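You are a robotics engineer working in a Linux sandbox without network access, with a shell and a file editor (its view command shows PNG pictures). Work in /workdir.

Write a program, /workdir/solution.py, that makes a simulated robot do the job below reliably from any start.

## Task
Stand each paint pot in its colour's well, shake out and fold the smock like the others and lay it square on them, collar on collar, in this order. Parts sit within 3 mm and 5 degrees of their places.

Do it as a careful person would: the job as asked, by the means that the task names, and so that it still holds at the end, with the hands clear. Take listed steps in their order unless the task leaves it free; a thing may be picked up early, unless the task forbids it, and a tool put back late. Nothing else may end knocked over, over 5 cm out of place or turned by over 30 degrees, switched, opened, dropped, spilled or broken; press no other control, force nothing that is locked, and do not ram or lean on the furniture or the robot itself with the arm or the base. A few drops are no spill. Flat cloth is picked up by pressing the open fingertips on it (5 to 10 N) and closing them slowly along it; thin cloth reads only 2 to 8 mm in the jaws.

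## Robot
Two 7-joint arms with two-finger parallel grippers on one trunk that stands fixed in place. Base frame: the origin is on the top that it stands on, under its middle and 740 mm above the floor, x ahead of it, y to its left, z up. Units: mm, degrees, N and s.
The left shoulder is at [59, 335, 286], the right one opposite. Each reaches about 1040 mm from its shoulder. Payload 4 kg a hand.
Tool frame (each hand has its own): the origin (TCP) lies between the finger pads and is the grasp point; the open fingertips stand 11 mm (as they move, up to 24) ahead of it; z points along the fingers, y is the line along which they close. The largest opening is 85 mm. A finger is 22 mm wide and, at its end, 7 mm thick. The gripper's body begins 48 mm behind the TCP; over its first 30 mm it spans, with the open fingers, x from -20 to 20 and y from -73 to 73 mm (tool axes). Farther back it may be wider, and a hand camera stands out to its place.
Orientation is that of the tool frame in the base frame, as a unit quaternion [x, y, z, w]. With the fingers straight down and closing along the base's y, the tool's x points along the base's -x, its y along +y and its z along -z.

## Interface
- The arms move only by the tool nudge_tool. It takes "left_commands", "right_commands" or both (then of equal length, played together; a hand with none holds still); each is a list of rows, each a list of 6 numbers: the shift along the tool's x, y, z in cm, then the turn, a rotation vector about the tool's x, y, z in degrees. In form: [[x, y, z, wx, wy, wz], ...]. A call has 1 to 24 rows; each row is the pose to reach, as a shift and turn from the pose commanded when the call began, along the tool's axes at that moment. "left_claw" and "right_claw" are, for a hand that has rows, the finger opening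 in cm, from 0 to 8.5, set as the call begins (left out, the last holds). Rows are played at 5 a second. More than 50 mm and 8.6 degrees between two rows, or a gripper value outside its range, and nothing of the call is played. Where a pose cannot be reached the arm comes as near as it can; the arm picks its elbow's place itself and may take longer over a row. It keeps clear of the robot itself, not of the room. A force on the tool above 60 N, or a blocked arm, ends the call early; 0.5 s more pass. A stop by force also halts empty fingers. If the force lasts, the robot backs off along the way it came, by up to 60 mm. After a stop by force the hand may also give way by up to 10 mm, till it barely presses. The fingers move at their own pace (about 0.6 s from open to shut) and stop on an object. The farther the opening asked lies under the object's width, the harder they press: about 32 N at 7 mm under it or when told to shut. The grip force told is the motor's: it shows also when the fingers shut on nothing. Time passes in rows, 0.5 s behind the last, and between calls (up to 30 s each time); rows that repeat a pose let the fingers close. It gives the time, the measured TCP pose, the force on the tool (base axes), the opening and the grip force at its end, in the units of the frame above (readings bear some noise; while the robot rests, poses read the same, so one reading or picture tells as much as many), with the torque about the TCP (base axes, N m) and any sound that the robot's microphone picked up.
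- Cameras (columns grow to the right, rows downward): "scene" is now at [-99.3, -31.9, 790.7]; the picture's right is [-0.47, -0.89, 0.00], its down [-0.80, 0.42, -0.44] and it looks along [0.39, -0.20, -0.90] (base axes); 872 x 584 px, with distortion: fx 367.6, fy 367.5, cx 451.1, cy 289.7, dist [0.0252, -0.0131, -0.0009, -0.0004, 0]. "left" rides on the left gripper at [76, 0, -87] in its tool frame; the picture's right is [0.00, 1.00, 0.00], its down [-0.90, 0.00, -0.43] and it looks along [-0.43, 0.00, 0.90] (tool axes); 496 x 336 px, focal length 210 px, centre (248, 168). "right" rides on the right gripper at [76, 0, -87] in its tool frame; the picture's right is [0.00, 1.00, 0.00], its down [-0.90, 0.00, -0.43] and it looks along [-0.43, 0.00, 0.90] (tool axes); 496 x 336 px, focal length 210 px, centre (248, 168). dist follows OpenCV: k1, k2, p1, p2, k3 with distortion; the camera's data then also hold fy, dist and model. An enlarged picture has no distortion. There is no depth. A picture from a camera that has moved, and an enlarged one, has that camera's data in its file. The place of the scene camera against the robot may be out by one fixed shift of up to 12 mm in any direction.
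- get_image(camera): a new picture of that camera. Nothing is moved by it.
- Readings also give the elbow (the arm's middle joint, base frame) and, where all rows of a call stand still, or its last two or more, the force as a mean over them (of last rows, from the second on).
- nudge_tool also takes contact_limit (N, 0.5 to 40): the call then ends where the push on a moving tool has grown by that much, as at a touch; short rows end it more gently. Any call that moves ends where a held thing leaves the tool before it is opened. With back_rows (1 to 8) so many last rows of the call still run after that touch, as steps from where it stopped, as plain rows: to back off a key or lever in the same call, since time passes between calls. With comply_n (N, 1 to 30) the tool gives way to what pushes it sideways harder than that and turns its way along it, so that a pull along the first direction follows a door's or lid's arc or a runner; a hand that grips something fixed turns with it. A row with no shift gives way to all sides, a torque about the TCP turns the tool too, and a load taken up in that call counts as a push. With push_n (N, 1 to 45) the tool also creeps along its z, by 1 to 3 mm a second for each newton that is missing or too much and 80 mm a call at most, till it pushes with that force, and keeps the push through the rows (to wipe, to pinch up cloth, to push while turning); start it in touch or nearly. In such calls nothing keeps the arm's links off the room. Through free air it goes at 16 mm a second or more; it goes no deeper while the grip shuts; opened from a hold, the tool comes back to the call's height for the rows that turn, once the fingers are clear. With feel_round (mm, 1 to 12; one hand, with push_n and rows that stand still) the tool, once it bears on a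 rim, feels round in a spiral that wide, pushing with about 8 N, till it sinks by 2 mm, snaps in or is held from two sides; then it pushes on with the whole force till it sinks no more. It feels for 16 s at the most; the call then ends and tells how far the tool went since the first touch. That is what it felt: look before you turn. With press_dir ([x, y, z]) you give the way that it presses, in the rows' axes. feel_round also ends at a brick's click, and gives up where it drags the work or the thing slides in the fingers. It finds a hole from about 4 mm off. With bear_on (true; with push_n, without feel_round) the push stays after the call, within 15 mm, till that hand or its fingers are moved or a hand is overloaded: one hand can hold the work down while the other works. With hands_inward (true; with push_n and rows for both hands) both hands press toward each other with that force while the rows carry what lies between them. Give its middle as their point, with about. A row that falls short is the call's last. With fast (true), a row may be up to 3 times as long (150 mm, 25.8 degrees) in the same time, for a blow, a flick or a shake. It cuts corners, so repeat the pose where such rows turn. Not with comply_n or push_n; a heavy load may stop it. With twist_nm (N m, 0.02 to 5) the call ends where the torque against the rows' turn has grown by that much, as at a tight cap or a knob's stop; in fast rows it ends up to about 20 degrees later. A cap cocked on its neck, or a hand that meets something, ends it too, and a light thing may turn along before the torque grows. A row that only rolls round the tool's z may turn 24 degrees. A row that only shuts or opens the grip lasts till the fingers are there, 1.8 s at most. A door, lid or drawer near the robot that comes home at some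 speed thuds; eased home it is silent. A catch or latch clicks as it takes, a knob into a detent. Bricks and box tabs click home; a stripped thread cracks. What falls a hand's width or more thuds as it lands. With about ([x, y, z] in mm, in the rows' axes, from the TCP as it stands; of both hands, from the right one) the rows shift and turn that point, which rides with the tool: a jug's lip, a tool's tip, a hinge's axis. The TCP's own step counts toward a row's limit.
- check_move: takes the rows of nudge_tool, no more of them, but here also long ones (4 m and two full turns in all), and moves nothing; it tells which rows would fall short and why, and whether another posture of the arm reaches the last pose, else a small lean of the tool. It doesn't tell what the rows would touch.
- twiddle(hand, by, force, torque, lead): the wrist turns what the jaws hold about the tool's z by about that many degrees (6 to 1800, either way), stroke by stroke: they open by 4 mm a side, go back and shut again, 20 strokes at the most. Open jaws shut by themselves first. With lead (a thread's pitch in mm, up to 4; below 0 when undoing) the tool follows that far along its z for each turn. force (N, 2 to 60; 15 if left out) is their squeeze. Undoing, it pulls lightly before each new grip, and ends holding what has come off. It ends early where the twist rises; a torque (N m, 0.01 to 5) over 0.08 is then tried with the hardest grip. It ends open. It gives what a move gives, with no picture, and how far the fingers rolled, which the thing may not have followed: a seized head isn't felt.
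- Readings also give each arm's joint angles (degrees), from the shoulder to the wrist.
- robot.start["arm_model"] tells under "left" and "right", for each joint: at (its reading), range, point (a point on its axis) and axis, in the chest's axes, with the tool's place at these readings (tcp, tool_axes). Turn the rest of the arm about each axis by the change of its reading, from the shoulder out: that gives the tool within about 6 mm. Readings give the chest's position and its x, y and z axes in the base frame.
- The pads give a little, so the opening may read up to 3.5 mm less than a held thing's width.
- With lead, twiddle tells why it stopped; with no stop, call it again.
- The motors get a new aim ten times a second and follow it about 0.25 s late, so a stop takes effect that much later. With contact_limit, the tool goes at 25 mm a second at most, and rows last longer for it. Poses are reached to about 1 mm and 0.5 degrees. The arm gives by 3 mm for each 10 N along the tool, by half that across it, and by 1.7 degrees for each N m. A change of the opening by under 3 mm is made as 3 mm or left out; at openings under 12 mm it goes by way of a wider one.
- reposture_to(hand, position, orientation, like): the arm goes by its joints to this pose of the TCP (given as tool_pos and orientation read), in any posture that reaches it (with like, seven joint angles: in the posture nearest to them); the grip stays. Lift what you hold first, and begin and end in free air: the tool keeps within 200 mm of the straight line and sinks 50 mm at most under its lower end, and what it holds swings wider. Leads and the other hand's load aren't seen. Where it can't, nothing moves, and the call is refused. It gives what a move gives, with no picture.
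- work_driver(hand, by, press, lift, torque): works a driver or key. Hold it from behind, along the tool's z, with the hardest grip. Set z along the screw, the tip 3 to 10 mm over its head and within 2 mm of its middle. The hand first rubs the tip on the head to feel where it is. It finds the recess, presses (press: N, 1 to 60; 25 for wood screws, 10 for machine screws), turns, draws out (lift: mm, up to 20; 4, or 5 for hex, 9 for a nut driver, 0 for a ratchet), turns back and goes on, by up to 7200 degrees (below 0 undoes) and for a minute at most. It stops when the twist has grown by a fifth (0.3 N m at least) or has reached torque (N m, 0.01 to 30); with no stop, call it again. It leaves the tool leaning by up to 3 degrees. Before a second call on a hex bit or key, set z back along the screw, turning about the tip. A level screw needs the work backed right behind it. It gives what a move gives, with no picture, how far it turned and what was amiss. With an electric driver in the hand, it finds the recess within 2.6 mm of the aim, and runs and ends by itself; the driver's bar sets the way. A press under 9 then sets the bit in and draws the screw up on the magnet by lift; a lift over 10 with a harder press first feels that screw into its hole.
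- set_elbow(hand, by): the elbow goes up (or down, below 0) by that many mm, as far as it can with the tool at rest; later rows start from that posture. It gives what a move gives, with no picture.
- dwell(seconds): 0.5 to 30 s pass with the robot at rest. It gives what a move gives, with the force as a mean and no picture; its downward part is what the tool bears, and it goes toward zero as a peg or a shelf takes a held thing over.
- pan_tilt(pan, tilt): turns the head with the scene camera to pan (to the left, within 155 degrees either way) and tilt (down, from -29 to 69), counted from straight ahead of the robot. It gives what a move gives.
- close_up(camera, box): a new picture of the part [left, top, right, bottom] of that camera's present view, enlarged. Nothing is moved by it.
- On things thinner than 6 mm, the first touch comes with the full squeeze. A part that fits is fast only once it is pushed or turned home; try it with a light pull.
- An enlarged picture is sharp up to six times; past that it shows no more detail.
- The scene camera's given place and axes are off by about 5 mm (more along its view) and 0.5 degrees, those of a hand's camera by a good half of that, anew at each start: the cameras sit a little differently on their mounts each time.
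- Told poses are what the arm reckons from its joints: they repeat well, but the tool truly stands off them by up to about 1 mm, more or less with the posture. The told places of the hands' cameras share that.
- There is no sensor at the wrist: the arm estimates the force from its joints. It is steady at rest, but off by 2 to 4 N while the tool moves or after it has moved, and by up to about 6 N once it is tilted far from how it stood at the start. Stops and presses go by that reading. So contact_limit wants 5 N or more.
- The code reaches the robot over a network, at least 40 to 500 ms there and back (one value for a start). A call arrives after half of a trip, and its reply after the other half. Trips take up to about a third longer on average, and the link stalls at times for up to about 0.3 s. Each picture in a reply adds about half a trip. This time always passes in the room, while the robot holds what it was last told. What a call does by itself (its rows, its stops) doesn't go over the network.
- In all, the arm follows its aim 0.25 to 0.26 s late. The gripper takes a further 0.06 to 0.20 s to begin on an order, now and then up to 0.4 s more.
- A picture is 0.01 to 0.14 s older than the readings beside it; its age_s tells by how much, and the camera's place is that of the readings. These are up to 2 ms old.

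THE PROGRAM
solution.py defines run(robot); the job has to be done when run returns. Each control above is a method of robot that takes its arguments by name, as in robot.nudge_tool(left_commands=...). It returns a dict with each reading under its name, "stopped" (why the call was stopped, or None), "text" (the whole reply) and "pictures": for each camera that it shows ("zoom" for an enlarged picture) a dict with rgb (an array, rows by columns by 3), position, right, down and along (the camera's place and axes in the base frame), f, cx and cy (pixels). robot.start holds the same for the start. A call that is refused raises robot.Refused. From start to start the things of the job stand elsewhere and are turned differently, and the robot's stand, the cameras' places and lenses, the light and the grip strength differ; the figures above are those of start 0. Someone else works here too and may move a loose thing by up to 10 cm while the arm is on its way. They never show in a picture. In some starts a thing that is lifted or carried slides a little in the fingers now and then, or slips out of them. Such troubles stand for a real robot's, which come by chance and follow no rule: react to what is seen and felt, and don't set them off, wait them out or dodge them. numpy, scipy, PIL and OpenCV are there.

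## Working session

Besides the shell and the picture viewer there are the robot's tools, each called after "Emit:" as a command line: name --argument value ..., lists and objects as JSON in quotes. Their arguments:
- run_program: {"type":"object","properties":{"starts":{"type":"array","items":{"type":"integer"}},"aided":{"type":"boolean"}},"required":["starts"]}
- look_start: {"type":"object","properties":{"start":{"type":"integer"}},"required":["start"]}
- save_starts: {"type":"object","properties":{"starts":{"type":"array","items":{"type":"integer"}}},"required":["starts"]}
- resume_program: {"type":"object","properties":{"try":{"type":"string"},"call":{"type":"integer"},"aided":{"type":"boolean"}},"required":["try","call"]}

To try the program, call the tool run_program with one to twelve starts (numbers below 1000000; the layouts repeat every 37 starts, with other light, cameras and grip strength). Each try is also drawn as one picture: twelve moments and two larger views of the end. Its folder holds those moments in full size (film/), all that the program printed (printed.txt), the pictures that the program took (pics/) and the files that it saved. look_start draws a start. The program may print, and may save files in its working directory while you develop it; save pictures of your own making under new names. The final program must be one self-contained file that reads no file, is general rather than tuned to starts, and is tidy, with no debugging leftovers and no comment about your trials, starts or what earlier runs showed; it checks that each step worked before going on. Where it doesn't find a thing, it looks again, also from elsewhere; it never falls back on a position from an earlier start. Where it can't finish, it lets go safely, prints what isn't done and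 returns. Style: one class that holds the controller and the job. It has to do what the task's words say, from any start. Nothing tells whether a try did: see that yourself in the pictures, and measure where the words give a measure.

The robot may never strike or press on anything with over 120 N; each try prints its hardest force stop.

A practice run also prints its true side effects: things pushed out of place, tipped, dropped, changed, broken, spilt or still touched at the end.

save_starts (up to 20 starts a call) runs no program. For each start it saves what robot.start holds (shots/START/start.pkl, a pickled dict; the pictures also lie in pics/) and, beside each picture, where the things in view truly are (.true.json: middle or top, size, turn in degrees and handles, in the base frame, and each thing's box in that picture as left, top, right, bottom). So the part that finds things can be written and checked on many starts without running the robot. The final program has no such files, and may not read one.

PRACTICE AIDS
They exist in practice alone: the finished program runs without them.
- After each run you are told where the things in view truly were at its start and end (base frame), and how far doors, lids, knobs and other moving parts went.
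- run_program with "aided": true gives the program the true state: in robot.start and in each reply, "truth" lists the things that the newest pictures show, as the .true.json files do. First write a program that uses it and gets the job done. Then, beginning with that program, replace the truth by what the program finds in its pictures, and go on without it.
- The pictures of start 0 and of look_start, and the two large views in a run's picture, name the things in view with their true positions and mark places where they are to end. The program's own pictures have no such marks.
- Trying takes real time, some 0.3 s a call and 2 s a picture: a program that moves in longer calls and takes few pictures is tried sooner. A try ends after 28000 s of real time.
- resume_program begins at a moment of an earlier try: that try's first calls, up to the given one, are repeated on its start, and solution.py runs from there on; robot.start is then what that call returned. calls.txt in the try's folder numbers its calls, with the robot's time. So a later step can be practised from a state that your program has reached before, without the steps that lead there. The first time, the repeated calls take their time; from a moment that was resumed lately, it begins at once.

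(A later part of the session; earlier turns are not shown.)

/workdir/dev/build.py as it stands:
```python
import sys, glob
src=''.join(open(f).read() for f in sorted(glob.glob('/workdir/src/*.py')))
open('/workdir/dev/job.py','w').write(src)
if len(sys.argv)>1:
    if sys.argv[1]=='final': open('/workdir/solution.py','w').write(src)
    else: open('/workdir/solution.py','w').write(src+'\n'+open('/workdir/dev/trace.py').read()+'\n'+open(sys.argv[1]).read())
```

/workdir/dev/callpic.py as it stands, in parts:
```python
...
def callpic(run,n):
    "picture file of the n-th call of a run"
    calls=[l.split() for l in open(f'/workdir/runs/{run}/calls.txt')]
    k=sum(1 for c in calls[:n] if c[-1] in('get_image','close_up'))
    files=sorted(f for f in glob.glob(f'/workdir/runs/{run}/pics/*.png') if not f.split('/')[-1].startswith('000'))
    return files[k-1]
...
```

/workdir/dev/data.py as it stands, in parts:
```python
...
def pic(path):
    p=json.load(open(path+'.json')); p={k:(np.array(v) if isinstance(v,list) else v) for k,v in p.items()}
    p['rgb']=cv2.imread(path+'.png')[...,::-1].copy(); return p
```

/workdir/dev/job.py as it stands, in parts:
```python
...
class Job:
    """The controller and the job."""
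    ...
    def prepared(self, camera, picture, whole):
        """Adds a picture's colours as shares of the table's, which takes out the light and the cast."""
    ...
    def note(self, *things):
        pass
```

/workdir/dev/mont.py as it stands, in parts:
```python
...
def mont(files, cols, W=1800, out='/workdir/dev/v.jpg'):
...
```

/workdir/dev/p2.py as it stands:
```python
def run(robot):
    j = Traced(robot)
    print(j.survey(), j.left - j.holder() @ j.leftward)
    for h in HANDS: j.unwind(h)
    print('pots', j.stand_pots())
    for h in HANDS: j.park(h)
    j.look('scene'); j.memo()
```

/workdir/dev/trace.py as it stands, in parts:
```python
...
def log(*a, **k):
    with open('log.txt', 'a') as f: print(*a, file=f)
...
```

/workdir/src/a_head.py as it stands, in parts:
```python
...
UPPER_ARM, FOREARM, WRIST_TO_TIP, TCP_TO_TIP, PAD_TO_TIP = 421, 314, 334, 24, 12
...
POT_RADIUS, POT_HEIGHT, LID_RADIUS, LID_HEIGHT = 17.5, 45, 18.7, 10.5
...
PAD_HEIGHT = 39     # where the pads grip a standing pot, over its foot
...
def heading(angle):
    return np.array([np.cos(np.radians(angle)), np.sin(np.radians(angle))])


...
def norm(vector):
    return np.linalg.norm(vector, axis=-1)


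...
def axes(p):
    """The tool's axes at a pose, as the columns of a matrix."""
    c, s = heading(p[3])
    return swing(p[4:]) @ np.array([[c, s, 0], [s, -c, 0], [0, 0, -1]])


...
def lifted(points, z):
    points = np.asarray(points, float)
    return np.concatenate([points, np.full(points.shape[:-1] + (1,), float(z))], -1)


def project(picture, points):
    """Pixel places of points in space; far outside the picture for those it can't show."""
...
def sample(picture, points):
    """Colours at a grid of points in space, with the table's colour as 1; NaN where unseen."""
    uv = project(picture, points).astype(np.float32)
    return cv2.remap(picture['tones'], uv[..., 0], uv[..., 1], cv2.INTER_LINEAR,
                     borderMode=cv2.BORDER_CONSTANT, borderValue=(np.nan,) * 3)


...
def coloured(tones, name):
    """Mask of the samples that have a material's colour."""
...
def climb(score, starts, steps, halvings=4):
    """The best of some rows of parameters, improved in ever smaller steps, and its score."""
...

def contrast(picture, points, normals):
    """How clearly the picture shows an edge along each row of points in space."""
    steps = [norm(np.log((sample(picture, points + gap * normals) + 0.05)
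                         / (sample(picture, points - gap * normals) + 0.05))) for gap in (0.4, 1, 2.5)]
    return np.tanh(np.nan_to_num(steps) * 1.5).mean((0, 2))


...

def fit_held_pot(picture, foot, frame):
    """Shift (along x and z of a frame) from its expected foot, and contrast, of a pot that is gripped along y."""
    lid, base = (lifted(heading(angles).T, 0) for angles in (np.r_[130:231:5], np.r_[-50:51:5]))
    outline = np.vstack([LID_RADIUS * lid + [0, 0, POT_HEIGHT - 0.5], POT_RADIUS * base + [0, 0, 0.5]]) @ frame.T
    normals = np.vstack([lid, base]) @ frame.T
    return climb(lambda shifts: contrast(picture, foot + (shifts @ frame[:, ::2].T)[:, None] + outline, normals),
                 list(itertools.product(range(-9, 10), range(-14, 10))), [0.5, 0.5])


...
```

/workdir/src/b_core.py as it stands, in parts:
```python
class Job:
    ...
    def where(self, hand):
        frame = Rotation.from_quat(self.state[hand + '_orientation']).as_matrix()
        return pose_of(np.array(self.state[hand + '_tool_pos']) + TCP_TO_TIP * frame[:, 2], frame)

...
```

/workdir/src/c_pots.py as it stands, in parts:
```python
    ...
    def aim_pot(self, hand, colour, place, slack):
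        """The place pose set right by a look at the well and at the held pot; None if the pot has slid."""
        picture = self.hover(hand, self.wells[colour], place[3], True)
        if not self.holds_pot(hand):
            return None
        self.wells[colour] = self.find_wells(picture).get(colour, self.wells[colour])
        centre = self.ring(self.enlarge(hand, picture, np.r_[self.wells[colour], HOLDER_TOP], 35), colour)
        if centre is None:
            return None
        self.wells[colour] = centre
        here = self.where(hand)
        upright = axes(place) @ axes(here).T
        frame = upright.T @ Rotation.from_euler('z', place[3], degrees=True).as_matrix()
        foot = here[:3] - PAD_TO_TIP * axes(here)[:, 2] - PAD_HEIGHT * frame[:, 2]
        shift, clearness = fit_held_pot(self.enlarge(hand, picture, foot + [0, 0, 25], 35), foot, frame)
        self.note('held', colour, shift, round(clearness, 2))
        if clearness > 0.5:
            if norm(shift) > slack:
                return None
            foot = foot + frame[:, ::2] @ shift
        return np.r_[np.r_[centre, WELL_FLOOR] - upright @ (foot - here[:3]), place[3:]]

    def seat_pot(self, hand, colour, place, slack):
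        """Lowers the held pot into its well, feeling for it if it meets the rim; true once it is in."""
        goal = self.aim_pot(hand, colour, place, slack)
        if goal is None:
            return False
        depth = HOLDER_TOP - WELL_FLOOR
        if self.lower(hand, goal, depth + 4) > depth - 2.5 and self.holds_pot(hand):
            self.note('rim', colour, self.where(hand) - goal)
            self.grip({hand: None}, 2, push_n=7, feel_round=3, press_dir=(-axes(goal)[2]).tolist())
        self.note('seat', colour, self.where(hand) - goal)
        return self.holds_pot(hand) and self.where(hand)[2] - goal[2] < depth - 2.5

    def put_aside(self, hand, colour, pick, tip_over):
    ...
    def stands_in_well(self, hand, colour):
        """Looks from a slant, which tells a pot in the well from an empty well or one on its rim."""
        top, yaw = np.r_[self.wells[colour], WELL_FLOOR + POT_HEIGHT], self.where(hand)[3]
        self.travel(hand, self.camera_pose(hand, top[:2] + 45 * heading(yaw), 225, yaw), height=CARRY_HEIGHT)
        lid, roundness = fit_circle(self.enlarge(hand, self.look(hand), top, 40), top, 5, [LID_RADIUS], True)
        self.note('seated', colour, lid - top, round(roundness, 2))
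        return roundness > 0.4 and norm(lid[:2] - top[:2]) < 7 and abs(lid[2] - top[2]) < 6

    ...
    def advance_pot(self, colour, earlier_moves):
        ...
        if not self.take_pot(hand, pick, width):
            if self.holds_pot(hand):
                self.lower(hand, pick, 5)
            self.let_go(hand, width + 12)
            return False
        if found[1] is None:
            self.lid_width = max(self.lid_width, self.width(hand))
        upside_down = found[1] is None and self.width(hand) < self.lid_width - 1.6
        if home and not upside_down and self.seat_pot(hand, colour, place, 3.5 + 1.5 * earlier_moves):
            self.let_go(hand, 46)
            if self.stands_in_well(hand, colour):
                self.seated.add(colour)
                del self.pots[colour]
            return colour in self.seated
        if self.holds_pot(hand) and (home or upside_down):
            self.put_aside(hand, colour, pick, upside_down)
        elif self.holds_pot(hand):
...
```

```bash
cd /workdir && ls dev runs | tr '\n' ' ' && cat dev/callpic.py dev/data.py dev/mont.py && grep -h -B3 "NOTE held" runs/025_start0/log.txt | grep -v "^ " | head -70
```

```text
dev: __pycache__ base.py build.py callpic.py data.py e1.py e10.py e11.py e12.py e13.py e14.py e2.py e3.py e4.py e5.py e6.py e7.py e8.py e9.py geo.py job.py lib.py mont.py o.py p1.py p2.py sheet0.jpg sheet12.jpg sheet24.jpg t.py t_scene.py trace.py v.jpg v.png v1.jpg v2.jpg  runs: 002_start1 004_start1 005_start1 006_start1 007_start1 008_start1 009_start1 010_start1 011_start1 012_start1 013_start1 014_start1 015_start1 016_start1 017_start1 018_start1 019_start1 020_start1 021_start1 022_start0 022_start10 022_start11 022_start4 022_start6 022_start8 023_start0 023_start1 023_start4 023_start6 024_start0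 024_start1 024_start4 024_start6 025_start0 025_start10 025_start13 025_start24 025_start6 025_start8 import sys,glob,re
def callpic(run,n):
    "picture file of the n-th call of a run"
    calls=[l.split() for l in open(f'/workdir/runs/{run}/calls.txt')]
    k=sum(1 for c in calls[:n] if c[-1] in('get_image','close_up'))
    files=sorted(f for f in glob.glob(f'/workdir/runs/{run}/pics/*.png') if not f.split('/')[-1].startswith('000'))
    return files[k-1]
if __name__=='__main__':
    print(*[callpic(sys.argv[1],int(n)) for n in sys.argv[2:]])
import json,glob,pickle,numpy as np
def shot(n):
    s=pickle.load(open(f'/workdir/shots/{n}/start.pkl','rb')); T={}
    for f in glob.glob(f'/workdir/shots/{n}/pics/*.true.json'):
        for t in json.load(open(f))['things']: T.setdefault(t['name'],{})[tuple(t['centre'])]=t
    return s,{k:list(v.values()) for k,v in T.items()}

import cv2
def pic(path):
    p=json.load(open(path+'.json')); p={k:(np.array(v) if isinstance(v,list) else v) for k,v in p.items()}
    p['rgb']=cv2.imread(path+'.png')[...,::-1].copy(); return p
import sys, cv2, numpy as np
def mont(files, cols, W=1800, out='/workdir/dev/v.jpg'):
    w = W//cols; ims = []
    for f in files:
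        im = cv2.imread(f) if isinstance(f, str) else f
        if im is None: continue
        im = cv2.resize(im, (w, int(im.shape[0]*w/im.shape[1])), interpolation=cv2.INTER_AREA if im.shape[1] > w else cv2.INTER_CUBIC)
        if isinstance(f, str): cv2.putText(im, f.split('/')[-1][:-4], (4, 16), 0, .55, (255, 0, 255), 2)
        ims.append(im)
    rows = []
    for i in range(0, len(ims), cols):
        r = ims[i:i+cols]; h = max(x.shape[0] for x in r)
        r = [np.pad(x, ((0, h-x.shape[0]), (0, 0), (0, 0))) for x in r]+[np.zeros((h, w, 3), np.uint8)]*(cols-len(r))
        rows.append(np.hstack(r))
    cv2.imwrite(out, np.vstack(rows), [cv2.IMWRITE_JPEG_QUALITY, 88])
if __name__ == '__main__':
    mont(sys.argv[3:], int(sys.argv[1]), int(sys.argv[2]))
[43] close_up right real=0.5/57
NOTE ring orange [216.9 223.1  27. ] 0.78 0.97
[44] close_up right real=0.5/57
NOTE held orange [-3.  -4.4] 0.74
--
[59] close_up right real=0.5/75
NOTE ring orange [217.  223.1  27. ] 0.77 0.97
[60] close_up right real=0.5/76
NOTE held orange [1.8 0.8] 0.78
--
[78] close_up right real=0.6/95
NOTE ring green [156.9 223.1  27. ] 0.84 0.86
[79] close_up right real=0.5/96
NOTE held green [-0.8 -0.6] 0.55
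--
[99] close_up right real=0.5/119
NOTE ring blue [157.  165.2  27. ] 0.88 0.8
[100] close_up right real=0.5/120
NOTE held blue [ 1.7 -0.1] 0.81
--
[118] close_up right real=0.6/140
NOTE ring red [157.  107.1  27. ] 0.81 0.92
[119] close_up right real=0.4/140
NOTE held red [0.8 0.9] 0.83
--
[157] close_up left real=0.5/191
NOTE ring black [217.9 107.5  27. ] 0.88 0.9
[158] close_up left real=0.5/192
NOTE held black [-6.8 -8.7] 0.78
--
[175] close_up left real=0.5/215
NOTE ring black [218.  107.5  27. ] 0.89 0.92
[176] close_up left real=0.4/215
NOTE held black [-7.5 -9.3] 0.82
--
[193] close_up left real=0.9/241
NOTE ring black [217.8 107.5  27. ] 0.89 0.92
[194] close_up left real=0.6/242
NOTE held black [-7.3 -8.5] 0.69
--
[211] close_up left real=0.6/264
NOTE ring black [218.  107.5  27. ] 0.89 0.91
[212] close_up left real=0.7/265
NOTE held black [ -8.3 -11. ] 0.81
--
[229] close_up left real=0.5/284
NOTE ring black [217.9 107.4  27. ] 0.89 0.91
[230] close_up left real=0.5/285
NOTE held black [ -8.7 -10.3] 0.74
--
[247] close_up left real=0.5/304
NOTE ring black [217.8 107.4  27. ] 0.89 0.91
[248] close_up left real=0.4/304
NOTE held black [ -8.7 -10.2] 0.74
--
[265] close_up left real=0.5/327
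NOTE ring black [217.8 107.4  27. ] 0.89 0.91
[266] close_up left real=0.5/328
NOTE held black [-6.2 -9.8] 0.9
```

```bash
cd /workdir && python dev/mont.py 4 1600 $(python dev/callpic.py 025_start0 44 60 79 100 158 176 212 266) && sed -n '/\[150\]/,/\[170\]/p' runs/025_start0/log.txt | cut -c1-200
```

```text
[150] nudge_tool  real=1.3/182 t=197.7  left_claw=5.0
      L n=4 [348.3 -95.   72.4 -60.   -0.1   0.1] w=50.0 F=[1.0, 0.3, 1.8] q=[36, 45, -33, 89, -152, -55, 162]
[151] nudge_tool  real=0.9/183 t=199.0  
      L n=4 [348.5 -92.9  26.3 -60.   -0.    0.2] w=50.0 F=[-0.4, -0.4, 1.5] q=[34, 51, -37, 91, -143, -51, 155]
[152] nudge_tool  real=1.6/185 t=200.9  left_claw=2.9
      L n=2 [348.5 -92.9  26.4 -60.   -0.1   0.1] w=37.5 F=[-0.2, -0.4, 1.7] q=[34, 51, -37, 91, -143, -51, 155]
[153] nudge_tool  real=2.1/187 t=202.3  
      L n=4 [347.9 -93.5 104.7 -59.9  -0.1  -0.1] w=37.5 F=[0.3, -0.4, -0.3] q=[30, 46, -46, 87, -145, -62, 156]
[154] set_elbow  real=1.3/188 t=203.8  hand=left by=250
      L n=0 [347.  -93.9 104.9 -60.    0.3  -0.2] w=37.5 F=[0.2, -0.7, 0.3] q=[40, 40, -26, 88, -160, -57, 168]
[155] nudge_tool  real=2.3/190 t=206.4  
      L n=9 [149.8 116.4  99.8  -4.9   4.    1.7] w=37.5 F=[0.3, 1.4, -0.2] q=[56, 11, -20, 139, -165, -33, 97]
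[156] get_image left real=0.5/191
[157] close_up left real=0.5/191
NOTE ring black [217.9 107.5  27. ] 0.88 0.9
[158] close_up left real=0.5/192
NOTE held black [-6.8 -8.7] 0.78
[159] nudge_tool  real=2.7/195 t=209.7  
      L n=10 [ 321.5 -115.    62.7  -60.    -0.1   -0.1] w=37.5 F=[0.3, -0.1, 0.2] q=[36, 49, -42, 88, -143, -57, 152]
[160] nudge_tool  real=1.5/196 t=210.9  
      L n=3 [ 320.5 -115.1   47.2  -60.    -0.1   -0.1] w=37.5 F=[0.3, -0.5, 1.4] q=[36, 50, -41, 89, -142, -55, 151]
[161] nudge_tool  real=3.1/199 t=213.5 stopped in row 9 (left hand): the force on the tool changed by as much as was asked; the commanded pose now lies on the row's line, as far along as the tool got 
      L n=9 [ 321.4 -114.9   26.4  -60.     0.2    0.3] w=37.5 F=[0.5, -1.1, 2.2] q=[37, 52, -40, 90, -140, -53, 149]
   SHORT {'left': array([ 321.2, -114.8,   21. ,  300. ,    0. ,   -0. ])}
[162] nudge_tool  real=1.5/201 t=214.7  left_claw=5.2
      L n=2 [ 321.3 -114.9   26.3  -60.     0.2    0.3] w=52.1 F=[0.5, -1.6, 1.4] q=[37, 52, -40, 90, -140, -53, 149]
[163] nudge_tool  real=1.3/202 t=216.1  
      L n=4 [ 321.1 -114.8  105.4  -60.     0.3    0.2] w=52.1 F=[-0.1, 0.9, -0.9] q=[35, 46, -44, 86, -145, -63, 153]
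[164] set_elbow  real=1.6/204 t=218.3  hand=left by=250
      L n=0 [ 321.2 -114.6  104.9  -60.     0.3    0.2] w=52.1 F=[0.5, 0.5, 0.6] q=[55, 38, -8, 87, -174, -56, 175]
[165] nudge_tool  real=0.9/205 t=219.5  left_claw=8.5
      L n=3 [287.6 -57.8  97.8 -59.5   2.5  -4.2] w=84.8 F=[1.1, -1.3, 1.7] q=[45, 31, -21, 106, -164, -41, 165]
[166] get_image left real=0.4/205
[167] close_up left real=0.4/206
NOTE pot black [ 322.  -115.9   45.5] 0.91 [ 321.2 -104.6   33.5  274.5] 0.43
NOTE route black 0.33613434780258256 left [array([ 322. , -115.9,   27. ,  300. ,    0. ,   -0. ]), array([217.9, 107.5,  44.5, 315. ,   0. ,  -0. ]), 38, True]
[168] nudge_tool  real=1.0/207 t=221.4  left_claw=5.0
      L n=4 [ 321.8 -116.6   72.7  -60.3   -0.1   -0.2] w=50.0 F=[0.0, -0.2, 1.3] q=[38, 47, -37, 88, -148, -56, 156]
[169] nudge_tool  real=0.9/208 t=222.8  
      L n=4 [ 322.  -115.1   27.   -60.2   -0.1   -0.2] w=50.0 F=[1.2, 0.1, 1.5] q=[38, 52, -38, 90, -142, -52, 151]
[170] nudge_tool  real=1.2/209 t=224.7  left_claw=2.9
```

View /workdir/dev/v.jpg

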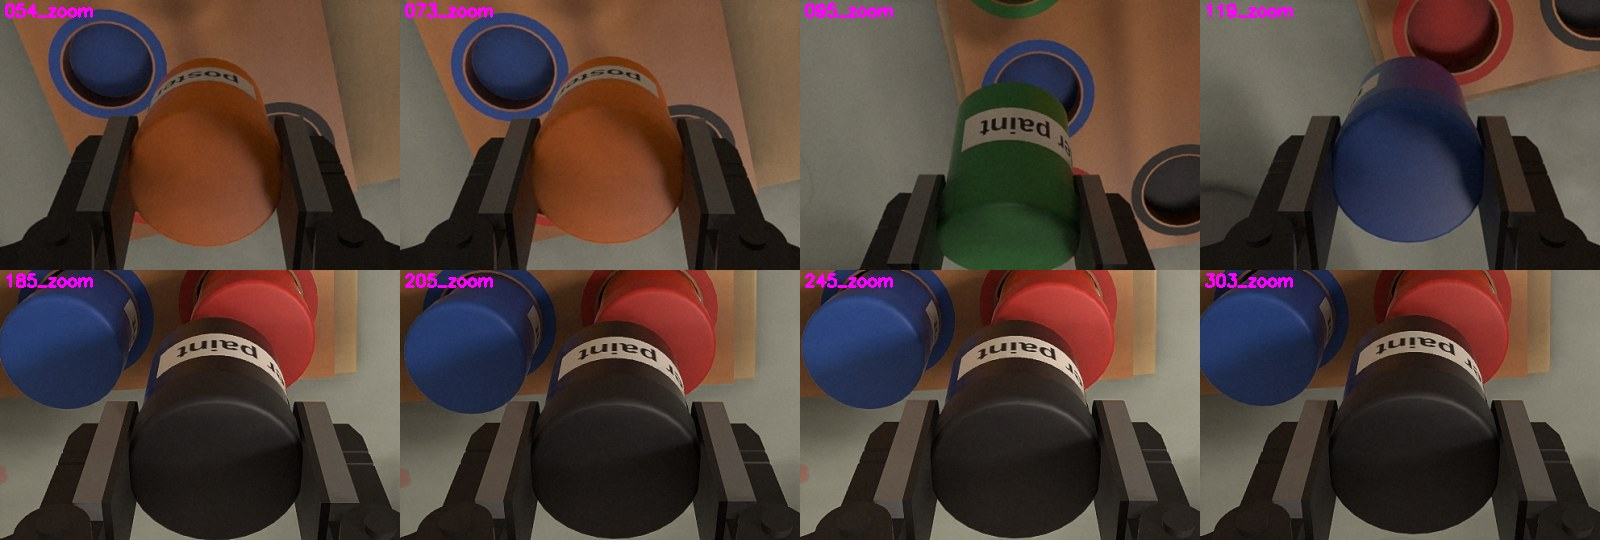

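```bash
cd /workdir && cat > dev/t_held.py <<'EOF'
import sys,re,glob,pickle
sys.path.insert(0,'/workdir/dev')
from job import *
from data import pic
from callpic import callpic
from mont import mont
np.set_printoptions(precision=1,suppress=True,linewidth=200)
def nums(s): return np.array([float(x) for x in re.findall(r'-?\d+\.?\d*(?:e-?\d+)?',s)])
ims=[]
for run in sys.argv[1:]:
    memo=pickle.load(open(sorted(glob.glob(f'/workdir/runs/{run}/memo_*.pkl'))[-1],'rb'))
    j=Job.__new__(Job); j.__dict__.update(memo)
    here={};n=0
    for l in open(f'/workdir/runs/{run}/log.txt'):
        m=re.match(r'\[(\d+)\] (\w+) (\w*)',l)
        if m: n=int(m[1]); cam=m[3]
        m=re.match(r'\s+([LR]) n=\d+ \[(.*?)\]',l)
        if m: here['left' if m[1]=='L' else 'right']=nums(m[2])
        if l.startswith('NOTE route') and 'array' in l: place=nums(l.split('array')[2])[:6]
        if l.startswith('NOTE held'):
            colour=l.split()[2]
            p=j.prepared(cam,pic(callpic(run,n)[:-4]),False)
            h=here[cam]
            upright = axes(place) @ axes(h).T
            frame = upright.T @ Rotation.from_euler('z', place[3], degrees=True).as_matrix()
            foot = h[:3] - PAD_TO_TIP * axes(h)[:, 2] - PAD_HEIGHT * frame[:, 2]
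            s,c=fit_held_pot(p,foot,frame,colour)
            print(run,n,l.strip()[10:],'->',s,round(c,2))
            im=p['rgb'][...,::-1].copy()
            f=foot+frame[:,::2]@s
            for z,r in ((0,POT_RADIUS),(POT_HEIGHT,LID_RADIUS)):
                for q in project(p,f+lifted(r*heading(np.arange(0,360,10)).T,z)@frame.T): cv2.circle(im,tuple(int(x) for x in q),2,(0,255,255),-1)
            cv2.putText(im,f'{run[-7:]} {n} {s} {c:.2f}',(4,24),0,.8,(255,0,255),2)
            ims.append(im)
mont(ims,8,1920)
EOF
python - <<'EOF'
import re
p='/workdir/src/a_head.py'; s=open(p).read()
s=s.replace('''def contrast(picture, points, normals):
    """How clearly the picture shows an edge along each row of points in space."""
    steps = [norm(np.log((sample(picture, points + gap * normals) + 0.05)
                         / (sample(picture, points - gap * normals) + 0.05))) for gap in (0.4, 1, 2.5)]
    return np.tanh(np.nan_to_num(steps) * 1.5).mean((0, 2))
''','''def contrast(picture, points, normals, colour=None):
    """How clearly the picture shows an edge, with this colour inside, along each row of points in space."""
    steps = [norm(np.log((sample(picture, points + gap * normals) + 0.05)
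                         / (sample(picture, points - gap * normals) + 0.05))) for gap in (0.4, 1, 2.5)]
    inside = coloured(sample(picture, points - 2 * normals) * 1.3, colour) if colour else 1
    return (inside * np.tanh(np.nan_to_num(steps) * 1.5)).mean((0, 2))
''')
s=s.replace('def fit_held_pot(picture, foot, frame):','def fit_held_pot(picture, foot, frame, colour):')
s=s.replace('''    return climb(lambda shifts: contrast(picture, foot + (shifts @ frame[:, ::2].T)[:, None] + outline, normals),
                 list(itertools.product(range(-9, 10), range(-14, 10))), [0.5, 0.5])''','''
    def score(shifts):
        points = foot + (shifts @ frame[:, ::2].T)[:, None] + outline
        return contrast(picture, points, normals, colour) - norm(shifts) / 100

    return climb(score, list(itertools.product(range(-9, 10), range(-14, 10))), [0.5, 0.5])''')
open(p,'w').write(s)
EOF
python dev/build.py && python dev/t_held.py 025_start0 025_start6 025_start8 025_start10 025_start13 025_start24
```

```text
025_start0 44 orange [-3.  -4.4] 0.74 -> [1.5 2.2] 0.4
025_start0 60 orange [1.8 0.8] 0.78 -> [1.9 1.4] 0.43
025_start0 79 green [-0.8 -0.6] 0.55 -> [-0.5 -0.5] 0.55
025_start0 100 blue [ 1.7 -0.1] 0.81 -> [ 1.2 -0.6] 0.39
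025_start0 119 red [0.8 0.9] 0.83 -> [0.5 0.5] 0.58
025_start0 158 black [-6.8 -8.7] 0.78 -> [ 1.  -1.2] 0.33
025_start0 176 black [-7.5 -9.3] 0.82 -> [ 0.7 -0.9] 0.38
025_start0 194 black [-7.3 -8.5] 0.69 -> [ 0.5 -0.6] 0.26
025_start0 212 black [ -8.3 -11. ] 0.81 -> [ 1.5 -1. ] 0.38
025_start0 230 black [ -8.7 -10.3] 0.74 -> [ 0.7 -0.7] 0.31
025_start0 248 black [ -8.7 -10.2] 0.74 -> [ 0.8 -1.1] 0.29
025_start0 266 black [-6.2 -9.8] 0.9 -> [-0.2 -3.6] 0.45
025_start6 43 orange [0.4 0.3] 0.81 -> [0. 0.] 0.8
025_start6 72 green [-2.2 -1.1] 0.62 -> [-1.9 -0.7] 0.58
025_start6 91 blue [ -7.1 -13.4] 0.47 -> [-2.2 -1.9] 0.38
025_start6 110 black [-8.1 -8. ] 0.81 -> [1.  0.6] 0.52
025_start6 126 black [-6.9 -6.6] 0.85 -> [1.5 1.3] 0.63
025_start6 142 black [-4.4 -2.2] 0.72 -> [-2.2 -0.2] 0.51
025_start6 162 red [-3.6 -8.9] 0.76 -> [-2.2 -5.6] 0.69
025_start6 178 red [-1.5 -2.3] 0.46 -> [ 0.8 -0.2] 0.25
025_start8 46 orange [-1.3 -2.2] 0.62 -> [-0.7 -1.2] 0.6
025_start8 65 green [-9.8 -8.9] 0.72 -> [-1.  -0.4] 0.6
025_start8 82 green [-8.8 -8.1] 0.71 -> [-0.2  0.1] 0.6
025_start8 98 green [-9.5 -9.1] 0.69 -> [-0.5 -0.2] 0.57
025_start8 114 green [-8.4 -9.1] 0.73 -> [ 0.2 -0.6] 0.65
025_start8 130 green [-7.2 -8.2] 0.68 -> [ 0.7 -0.6] 0.56
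025_start8 146 red [1.6 1.3] 0.9 -> [1.4 1.2] 0.89
025_start8 165 black [-2.  -1.3] 0.66 -> [-1.   0.8] 0.08
025_start8 197 blue [-0.1  0.8] 0.83 -> [-0.2  0.7] 0.82
025_start8 216 green [-8.1 -7.1] 0.73 -> [0.1 0.6] 0.66
025_start10 44 green [-6.8 -8.2] 0.65 -> [-1.  -0.2] 0.37
025_start10 60 green [-6.9 -8.2] 0.66 -> [-1.2 -0.2] 0.37
025_start10 76 green [-8.6 -9.6] 0.62 -> [-2.2 -0.2] 0.37
025_start10 92 green [-4.1 -5.1] 0.63 -> [-3.  -3.4] 0.32
025_start10 111 blue [-9.3 -8.7] 0.68 -> [-0.4  0.1] 0.59
025_start10 127 blue [-9.8 -9.2] 0.71 -> [-0.7 -0.2] 0.62
025_start10 143 blue [-3.4 -2.3] 0.59 -> [-2.9 -1.8] 0.53
025_start10 162 red [-10.3 -10.3] 0.73 -> [-2. -2.] 0.44
025_start10 178 red [-2.5 -1.3] 0.64 -> [-3.  -1.9] 0.41
025_start10 197 black [ 0.  -0.8] 0.95 -> [ 0.6 -0.2] 0.7
025_start10 234 orange [-2.1 -0.1] 0.83 -> [-2.  -0.1] 0.82
025_start13 42 orange [-0.2  0. ] 0.8 -> [-0.3 -0.3] 0.71
025_start13 61 red [1.  0.1] 0.89 -> [1.5 0.6] 0.6
025_start13 80 black [ 0.2 -1.5] 0.98 -> [ 0.6 -0.9] 0.55
025_start13 101 blue [ 0.8 -0.4] 0.76 -> [ 0.5 -0.6] 0.7
025_start13 137 green [-0.2 -0.8] 0.77 -> [ 0.  -0.6] 0.77
025_start24 44 orange [-0.1 -0.2] 0.95 -> [ 0.1 -0.1] 0.95
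025_start24 63 green [-6.2 -6.8] 0.76 -> [1.2 0.4] 0.66
025_start24 79 green [-6.1 -8.3] 0.75 -> [ 1.3 -0.8] 0.64
025_start24 95 green [-5.1 -7.7] 0.77 -> [ 1.8 -0.9] 0.66
025_start24 111 green [-6.  -7.3] 0.8 -> [ 1.  -0.4] 0.68
025_start24 127 green [-6.8 -8.6] 0.75 -> [ 0.8 -1. ] 0.63
025_start24 143 black [-1.  0.] 0.89 -> [-2.2 -1.1] 0.53
025_start24 162 blue [-2.9 -2. ] 0.92 -> [-2.7 -1.7] 0.89
025_start24 194 red [-2.6 -5.8] 0.86 -> [-2.  -4.7] 0.81
025_start24 210 red [ 2. -1.] 0.79 -> [ 1.9 -1.1] 0.49
025_start24 229 green [ 0.8 -0.5] 0.7 -> [ 0.8 -0.5] 0.69
```

```bash
cd /workdir && python - <<'EOF'
p='/workdir/src/a_head.py'; s=open(p).read()
s=s.replace('''def contrast(picture, points, normals, colour=None):
    """How clearly the picture shows an edge, with this colour inside, along each row of points in space."""
''','''def contrast(picture, points, normals, palest=np.inf):
    """How clearly the picture shows an edge along each row of points in space, where the inside isn't too pale."""
''')
s=s.replace('''    inside = coloured(sample(picture, points - 2 * normals) * 1.3, colour) if colour else 1
''','''    inside = sample(picture, points - 1.5 * normals).min(-1) < palest
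''')
s=s.replace('def fit_held_pot(picture, foot, frame, colour):','def fit_held_pot(picture, foot, frame):')
s=s.replace('contrast(picture, points, normals, colour) - norm','contrast(picture, points, normals, 0.6) - norm')
open(p,'w').write(s)
EOF
sed -i 's/fit_held_pot(p,foot,frame,colour)/fit_held_pot(p,foot,frame)/' dev/t_held.py
python dev/build.py && python dev/t_held.py 025_start0 025_start6 025_start8 025_start10 025_start13 025_start24
```

```text
025_start0 44 orange [-3.  -4.4] 0.74 -> [1.7 2.2] 0.63
025_start0 60 orange [1.8 0.8] 0.78 -> [2.  2.1] 0.61
025_start0 79 green [-0.8 -0.6] 0.55 -> [-0.5 -0.5] 0.55
025_start0 100 blue [ 1.7 -0.1] 0.81 -> [2.2 1.7] 0.67
025_start0 119 red [0.8 0.9] 0.83 -> [0.6 0.6] 0.81
025_start0 158 black [-6.8 -8.7] 0.78 -> [ 0.8 -1.3] 0.72
025_start0 176 black [-7.5 -9.3] 0.82 -> [ 0.7 -0.9] 0.76
025_start0 194 black [-7.3 -8.5] 0.69 -> [ 0.8 -0.4] 0.65
025_start0 212 black [ -8.3 -11. ] 0.81 -> [ 0.3 -2. ] 0.74
025_start0 230 black [ -8.7 -10.3] 0.74 -> [-0.2 -1.6] 0.69
025_start0 248 black [ -8.7 -10.2] 0.74 -> [-0.9 -2.8] 0.65
025_start0 266 black [-6.2 -9.8] 0.9 -> [ 1.7 -1.7] 0.83
025_start6 43 orange [0.4 0.3] 0.81 -> [0. 0.] 0.8
025_start6 72 green [-2.2 -1.1] 0.62 -> [-1.8 -0.5] 0.6
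025_start6 91 blue [ -7.1 -13.4] 0.47 -> [-2.1 -1.8] 0.45
025_start6 110 black [-8.1 -8. ] 0.81 -> [-0.3 -0.4] 0.74
025_start6 126 black [-6.9 -6.6] 0.85 -> [0.5 0.4] 0.82
025_start6 142 black [-4.4 -2.2] 0.72 -> [-2.9 -0.8] 0.68
025_start6 162 red [-3.6 -8.9] 0.76 -> [-2.1 -5.2] 0.69
025_start6 178 red [-1.5 -2.3] 0.46 -> [-1.  -1.9] 0.44
025_start8 46 orange [-1.3 -2.2] 0.62 -> [-0.7 -1.3] 0.6
025_start8 65 green [-9.8 -8.9] 0.72 -> [-1.1 -0.4] 0.61
025_start8 82 green [-8.8 -8.1] 0.71 -> [-0.2  0. ] 0.62
025_start8 98 green [-9.5 -9.1] 0.69 -> [-0.9 -0.8] 0.58
025_start8 114 green [-8.4 -9.1] 0.73 -> [ 0.2 -0.6] 0.66
025_start8 130 green [-7.2 -8.2] 0.68 -> [ 0.4 -0.8] 0.57
025_start8 146 red [1.6 1.3] 0.9 -> [1.4 1.2] 0.89
025_start8 165 black [-2.  -1.3] 0.66 -> [-2.2 -1.4] 0.63
025_start8 197 blue [-0.1  0.8] 0.83 -> [-0.2  0.7] 0.82
025_start8 216 green [-8.1 -7.1] 0.73 -> [0.  0.6] 0.67
025_start10 44 green [-6.8 -8.2] 0.65 -> [1.  2.4] 0.56
025_start10 60 green [-6.9 -8.2] 0.66 -> [0.6 1.6] 0.57
025_start10 76 green [-8.6 -9.6] 0.62 -> [-0.2  1.2] 0.54
025_start10 92 green [-4.1 -5.1] 0.63 -> [-0.4 -0.3] 0.5
025_start10 111 blue [-9.3 -8.7] 0.68 -> [-0.4  0.1] 0.62
025_start10 127 blue [-9.8 -9.2] 0.71 -> [-0.8 -0.2] 0.65
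025_start10 143 blue [-3.4 -2.3] 0.59 -> [-1.7 -0.5] 0.56
025_start10 162 red [-10.3 -10.3] 0.73 -> [-0.8 -0.9] 0.67
025_start10 178 red [-2.5 -1.3] 0.64 -> [-2.1 -0.8] 0.6
025_start10 197 black [ 0.  -0.8] 0.95 -> [ 0.1 -0.7] 0.93
025_start10 234 orange [-2.1 -0.1] 0.83 -> [-2.  -0.1] 0.82
025_start13 42 orange [-0.2  0. ] 0.8 -> [-0.2  0.1] 0.8
025_start13 61 red [1.  0.1] 0.89 -> [ 0.9 -0. ] 0.89
025_start13 80 black [ 0.2 -1.5] 0.98 -> [ 0.4 -1.1] 0.97
025_start13 101 blue [ 0.8 -0.4] 0.76 -> [ 0.7 -0.4] 0.76
025_start13 137 green [-0.2 -0.8] 0.77 -> [ 0.  -0.6] 0.77
025_start24 44 orange [-0.1 -0.2] 0.95 -> [ 0.1 -0.1] 0.95
025_start24 63 green [-6.2 -6.8] 0.76 -> [1.3 0.3] 0.64
025_start24 79 green [-6.1 -8.3] 0.75 -> [ 1.1 -1.5] 0.57
025_start24 95 green [-5.1 -7.7] 0.77 -> [ 1.9 -1.1] 0.57
025_start24 111 green [-6.  -7.3] 0.8 -> [ 1.1 -0.8] 0.6
025_start24 127 green [-6.8 -8.6] 0.75 -> [ 0.8 -1.2] 0.61
025_start24 143 black [-1.  0.] 0.89 -> [-1.   0.1] 0.88
025_start24 162 blue [-2.9 -2. ] 0.92 -> [-2.7 -1.7] 0.89
025_start24 194 red [-2.6 -5.8] 0.86 -> [-2.  -4.7] 0.81
025_start24 210 red [ 2. -1.] 0.79 -> [ 2. -1.] 0.76
025_start24 229 green [ 0.8 -0.5] 0.7 -> [ 0.8 -0.5] 0.69
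```

View /workdir/dev/v.jpg

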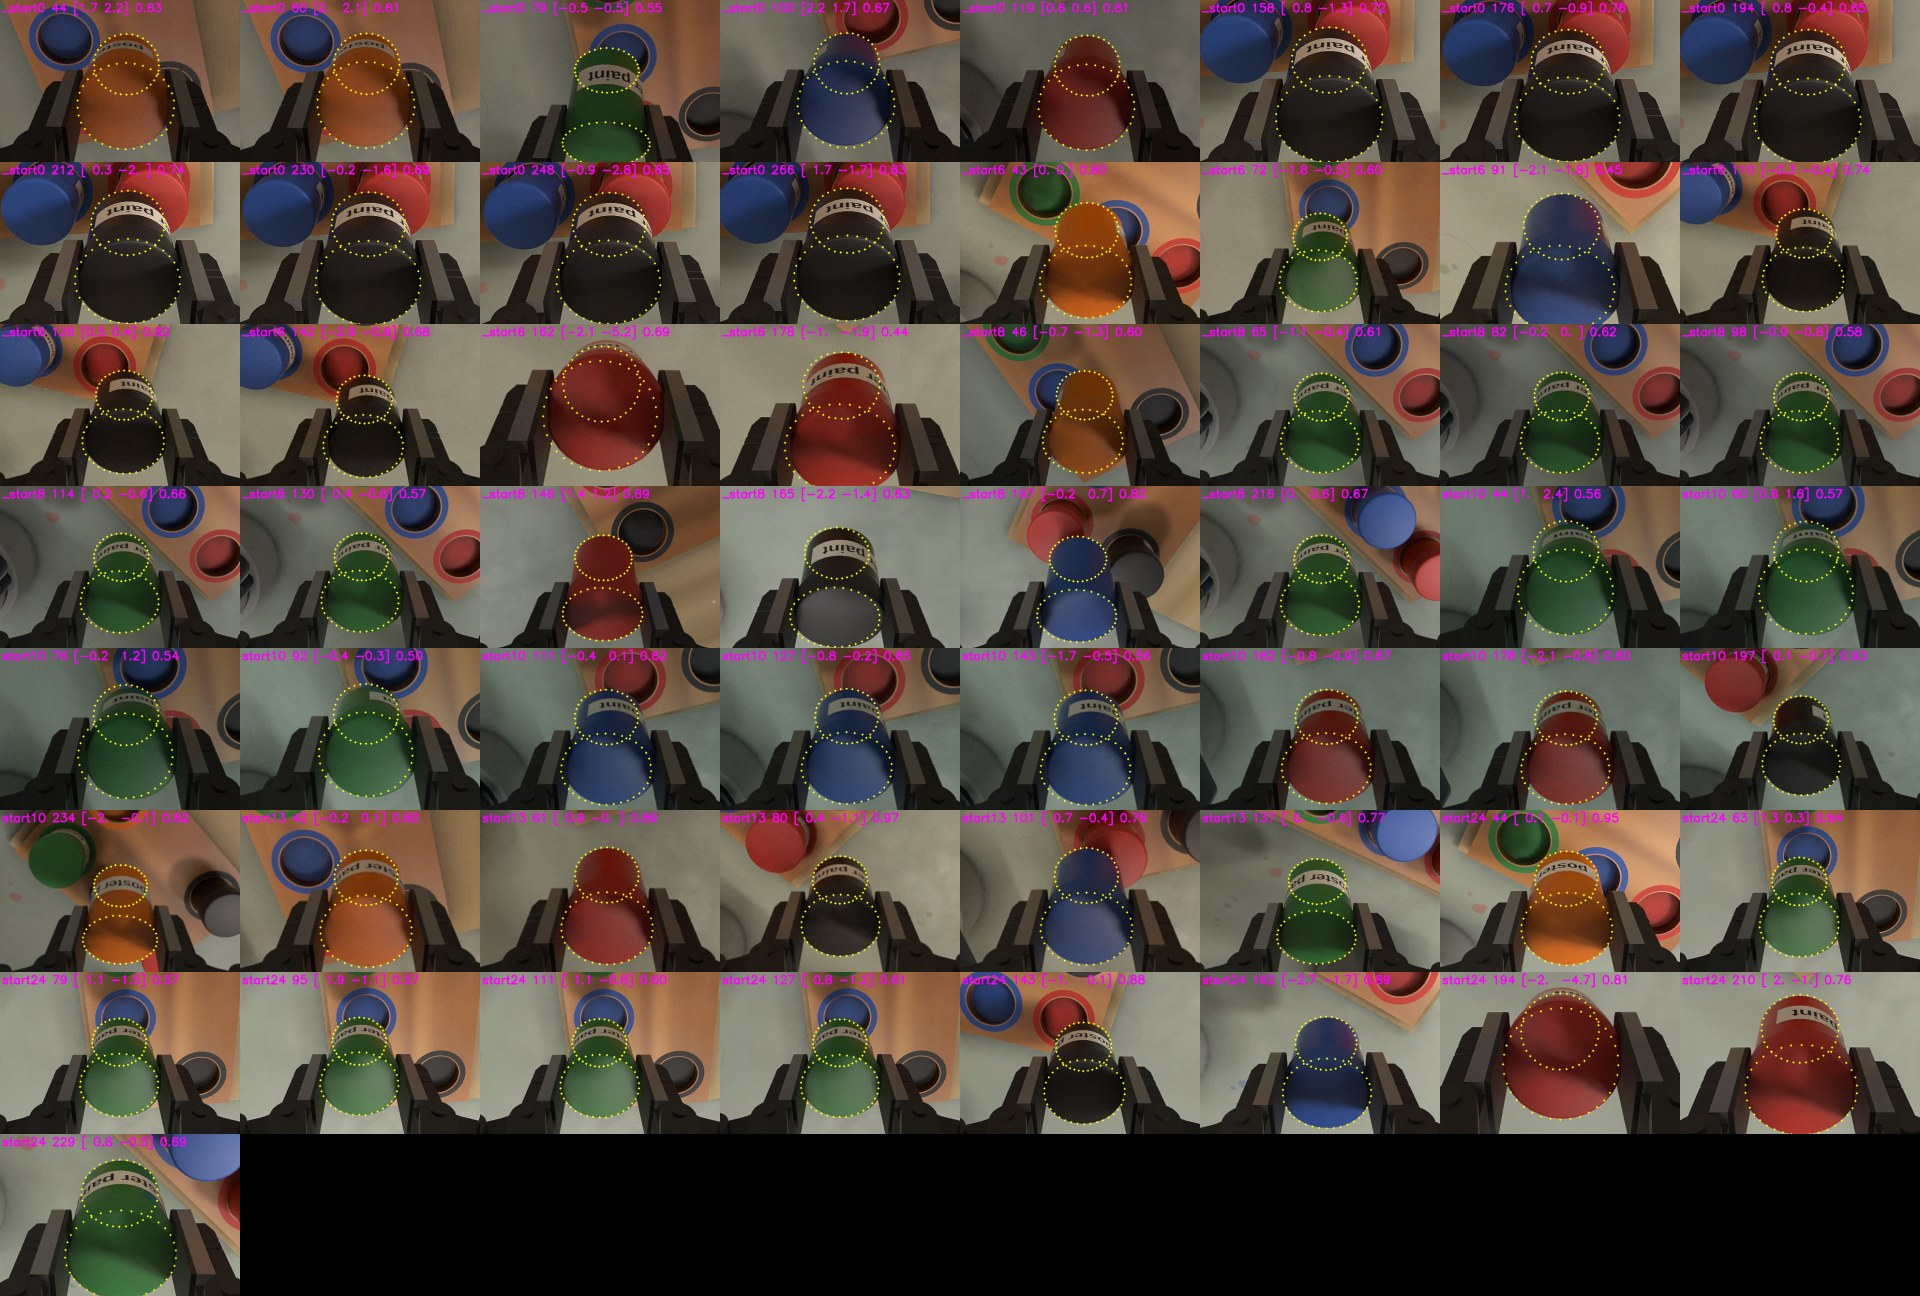

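```bash
cd /workdir && python - <<'EOF'
p='/workdir/src/a_head.py'; s=open(p).read()
s=s.replace("contrast(picture, points, normals, 0.6) - norm(shifts) / 100","contrast(picture, points, normals, 0.6) - abs(shifts) @ [1 / 100, 1 / 45]")
open(p,'w').write(s)
p='/workdir/src/c_pots.py'; s=open(p).read()
s=s.replace('''        if clearness > 0.5:
            if norm(shift) > slack:''','''        if clearness > 0.45:
            if norm(shift) > slack:''')
s=s.replace('''        self.note('seat', colour, self.where(hand) - goal)
''','''        self.note('seat', colour, self.where(hand) - goal)
        self.wells[colour] = self.wells[colour] + (self.where(hand) - goal)[:2]
''')
s=s.replace('''top[:2] + 45 * heading(yaw), 225, yaw)''','''top[:2] + 70 * heading(yaw), 240, yaw)''')
s=s.replace('''top, 5, [LID_RADIUS], True)''','''top, 4, [LID_RADIUS], True)''')
s=s.replace('''norm(lid[:2] - top[:2]) < 7 and abs(lid[2] - top[2]) < 6''','''norm(lid[:2] - top[:2]) < 6 and abs(lid[2] - top[2]) < 6''')
s=s.replace("3.5 + 1.5 * earlier_moves","4 + earlier_moves")
open(p,'w').write(s)
EOF
python dev/build.py dev/p2.py; python dev/t_held.py 025_start0 025_start6 025_start24 | awk '{print $NF, $(NF-1), $(NF-2)}' | tr '\n' ';'
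```

```text
0.6 1.7] [1.3;0.57 0.5] [1.5;0.54 -0.5] [-0.5;0.66 ] 0.;0.81 0.2] [0.3;0.7 -1.2] 0.9;0.74 -0.8] 0.8;0.65 -0.2] 0.9;0.71 ] -2.;0.67 -1.4] [-0.1;0.63 -1.4] [-0.1;0.8 -1.7] 1.7;0.8 0.] [0.;0.6 ] 0.;0.42 ] 0.;0.74 -0.] 0.;0.82 0.1] [0.3;0.67 ] 0.;0.65 -0.9] [-0.2;0.41 -1.6] [-0.8;0.95 ] 0.;0.64 0.] [1.;0.55 -1.1] 1.5;0.55 -0.8] 2.2;0.59 -0.5] 1.2;0.59 -0.9] 1.;0.88 ] 0.;0.86 -1.4] [-2.5;0.74 -3.2] [-1.3;0.74 -0.9] 2.1;0.68 -0.3] 0.9;
```

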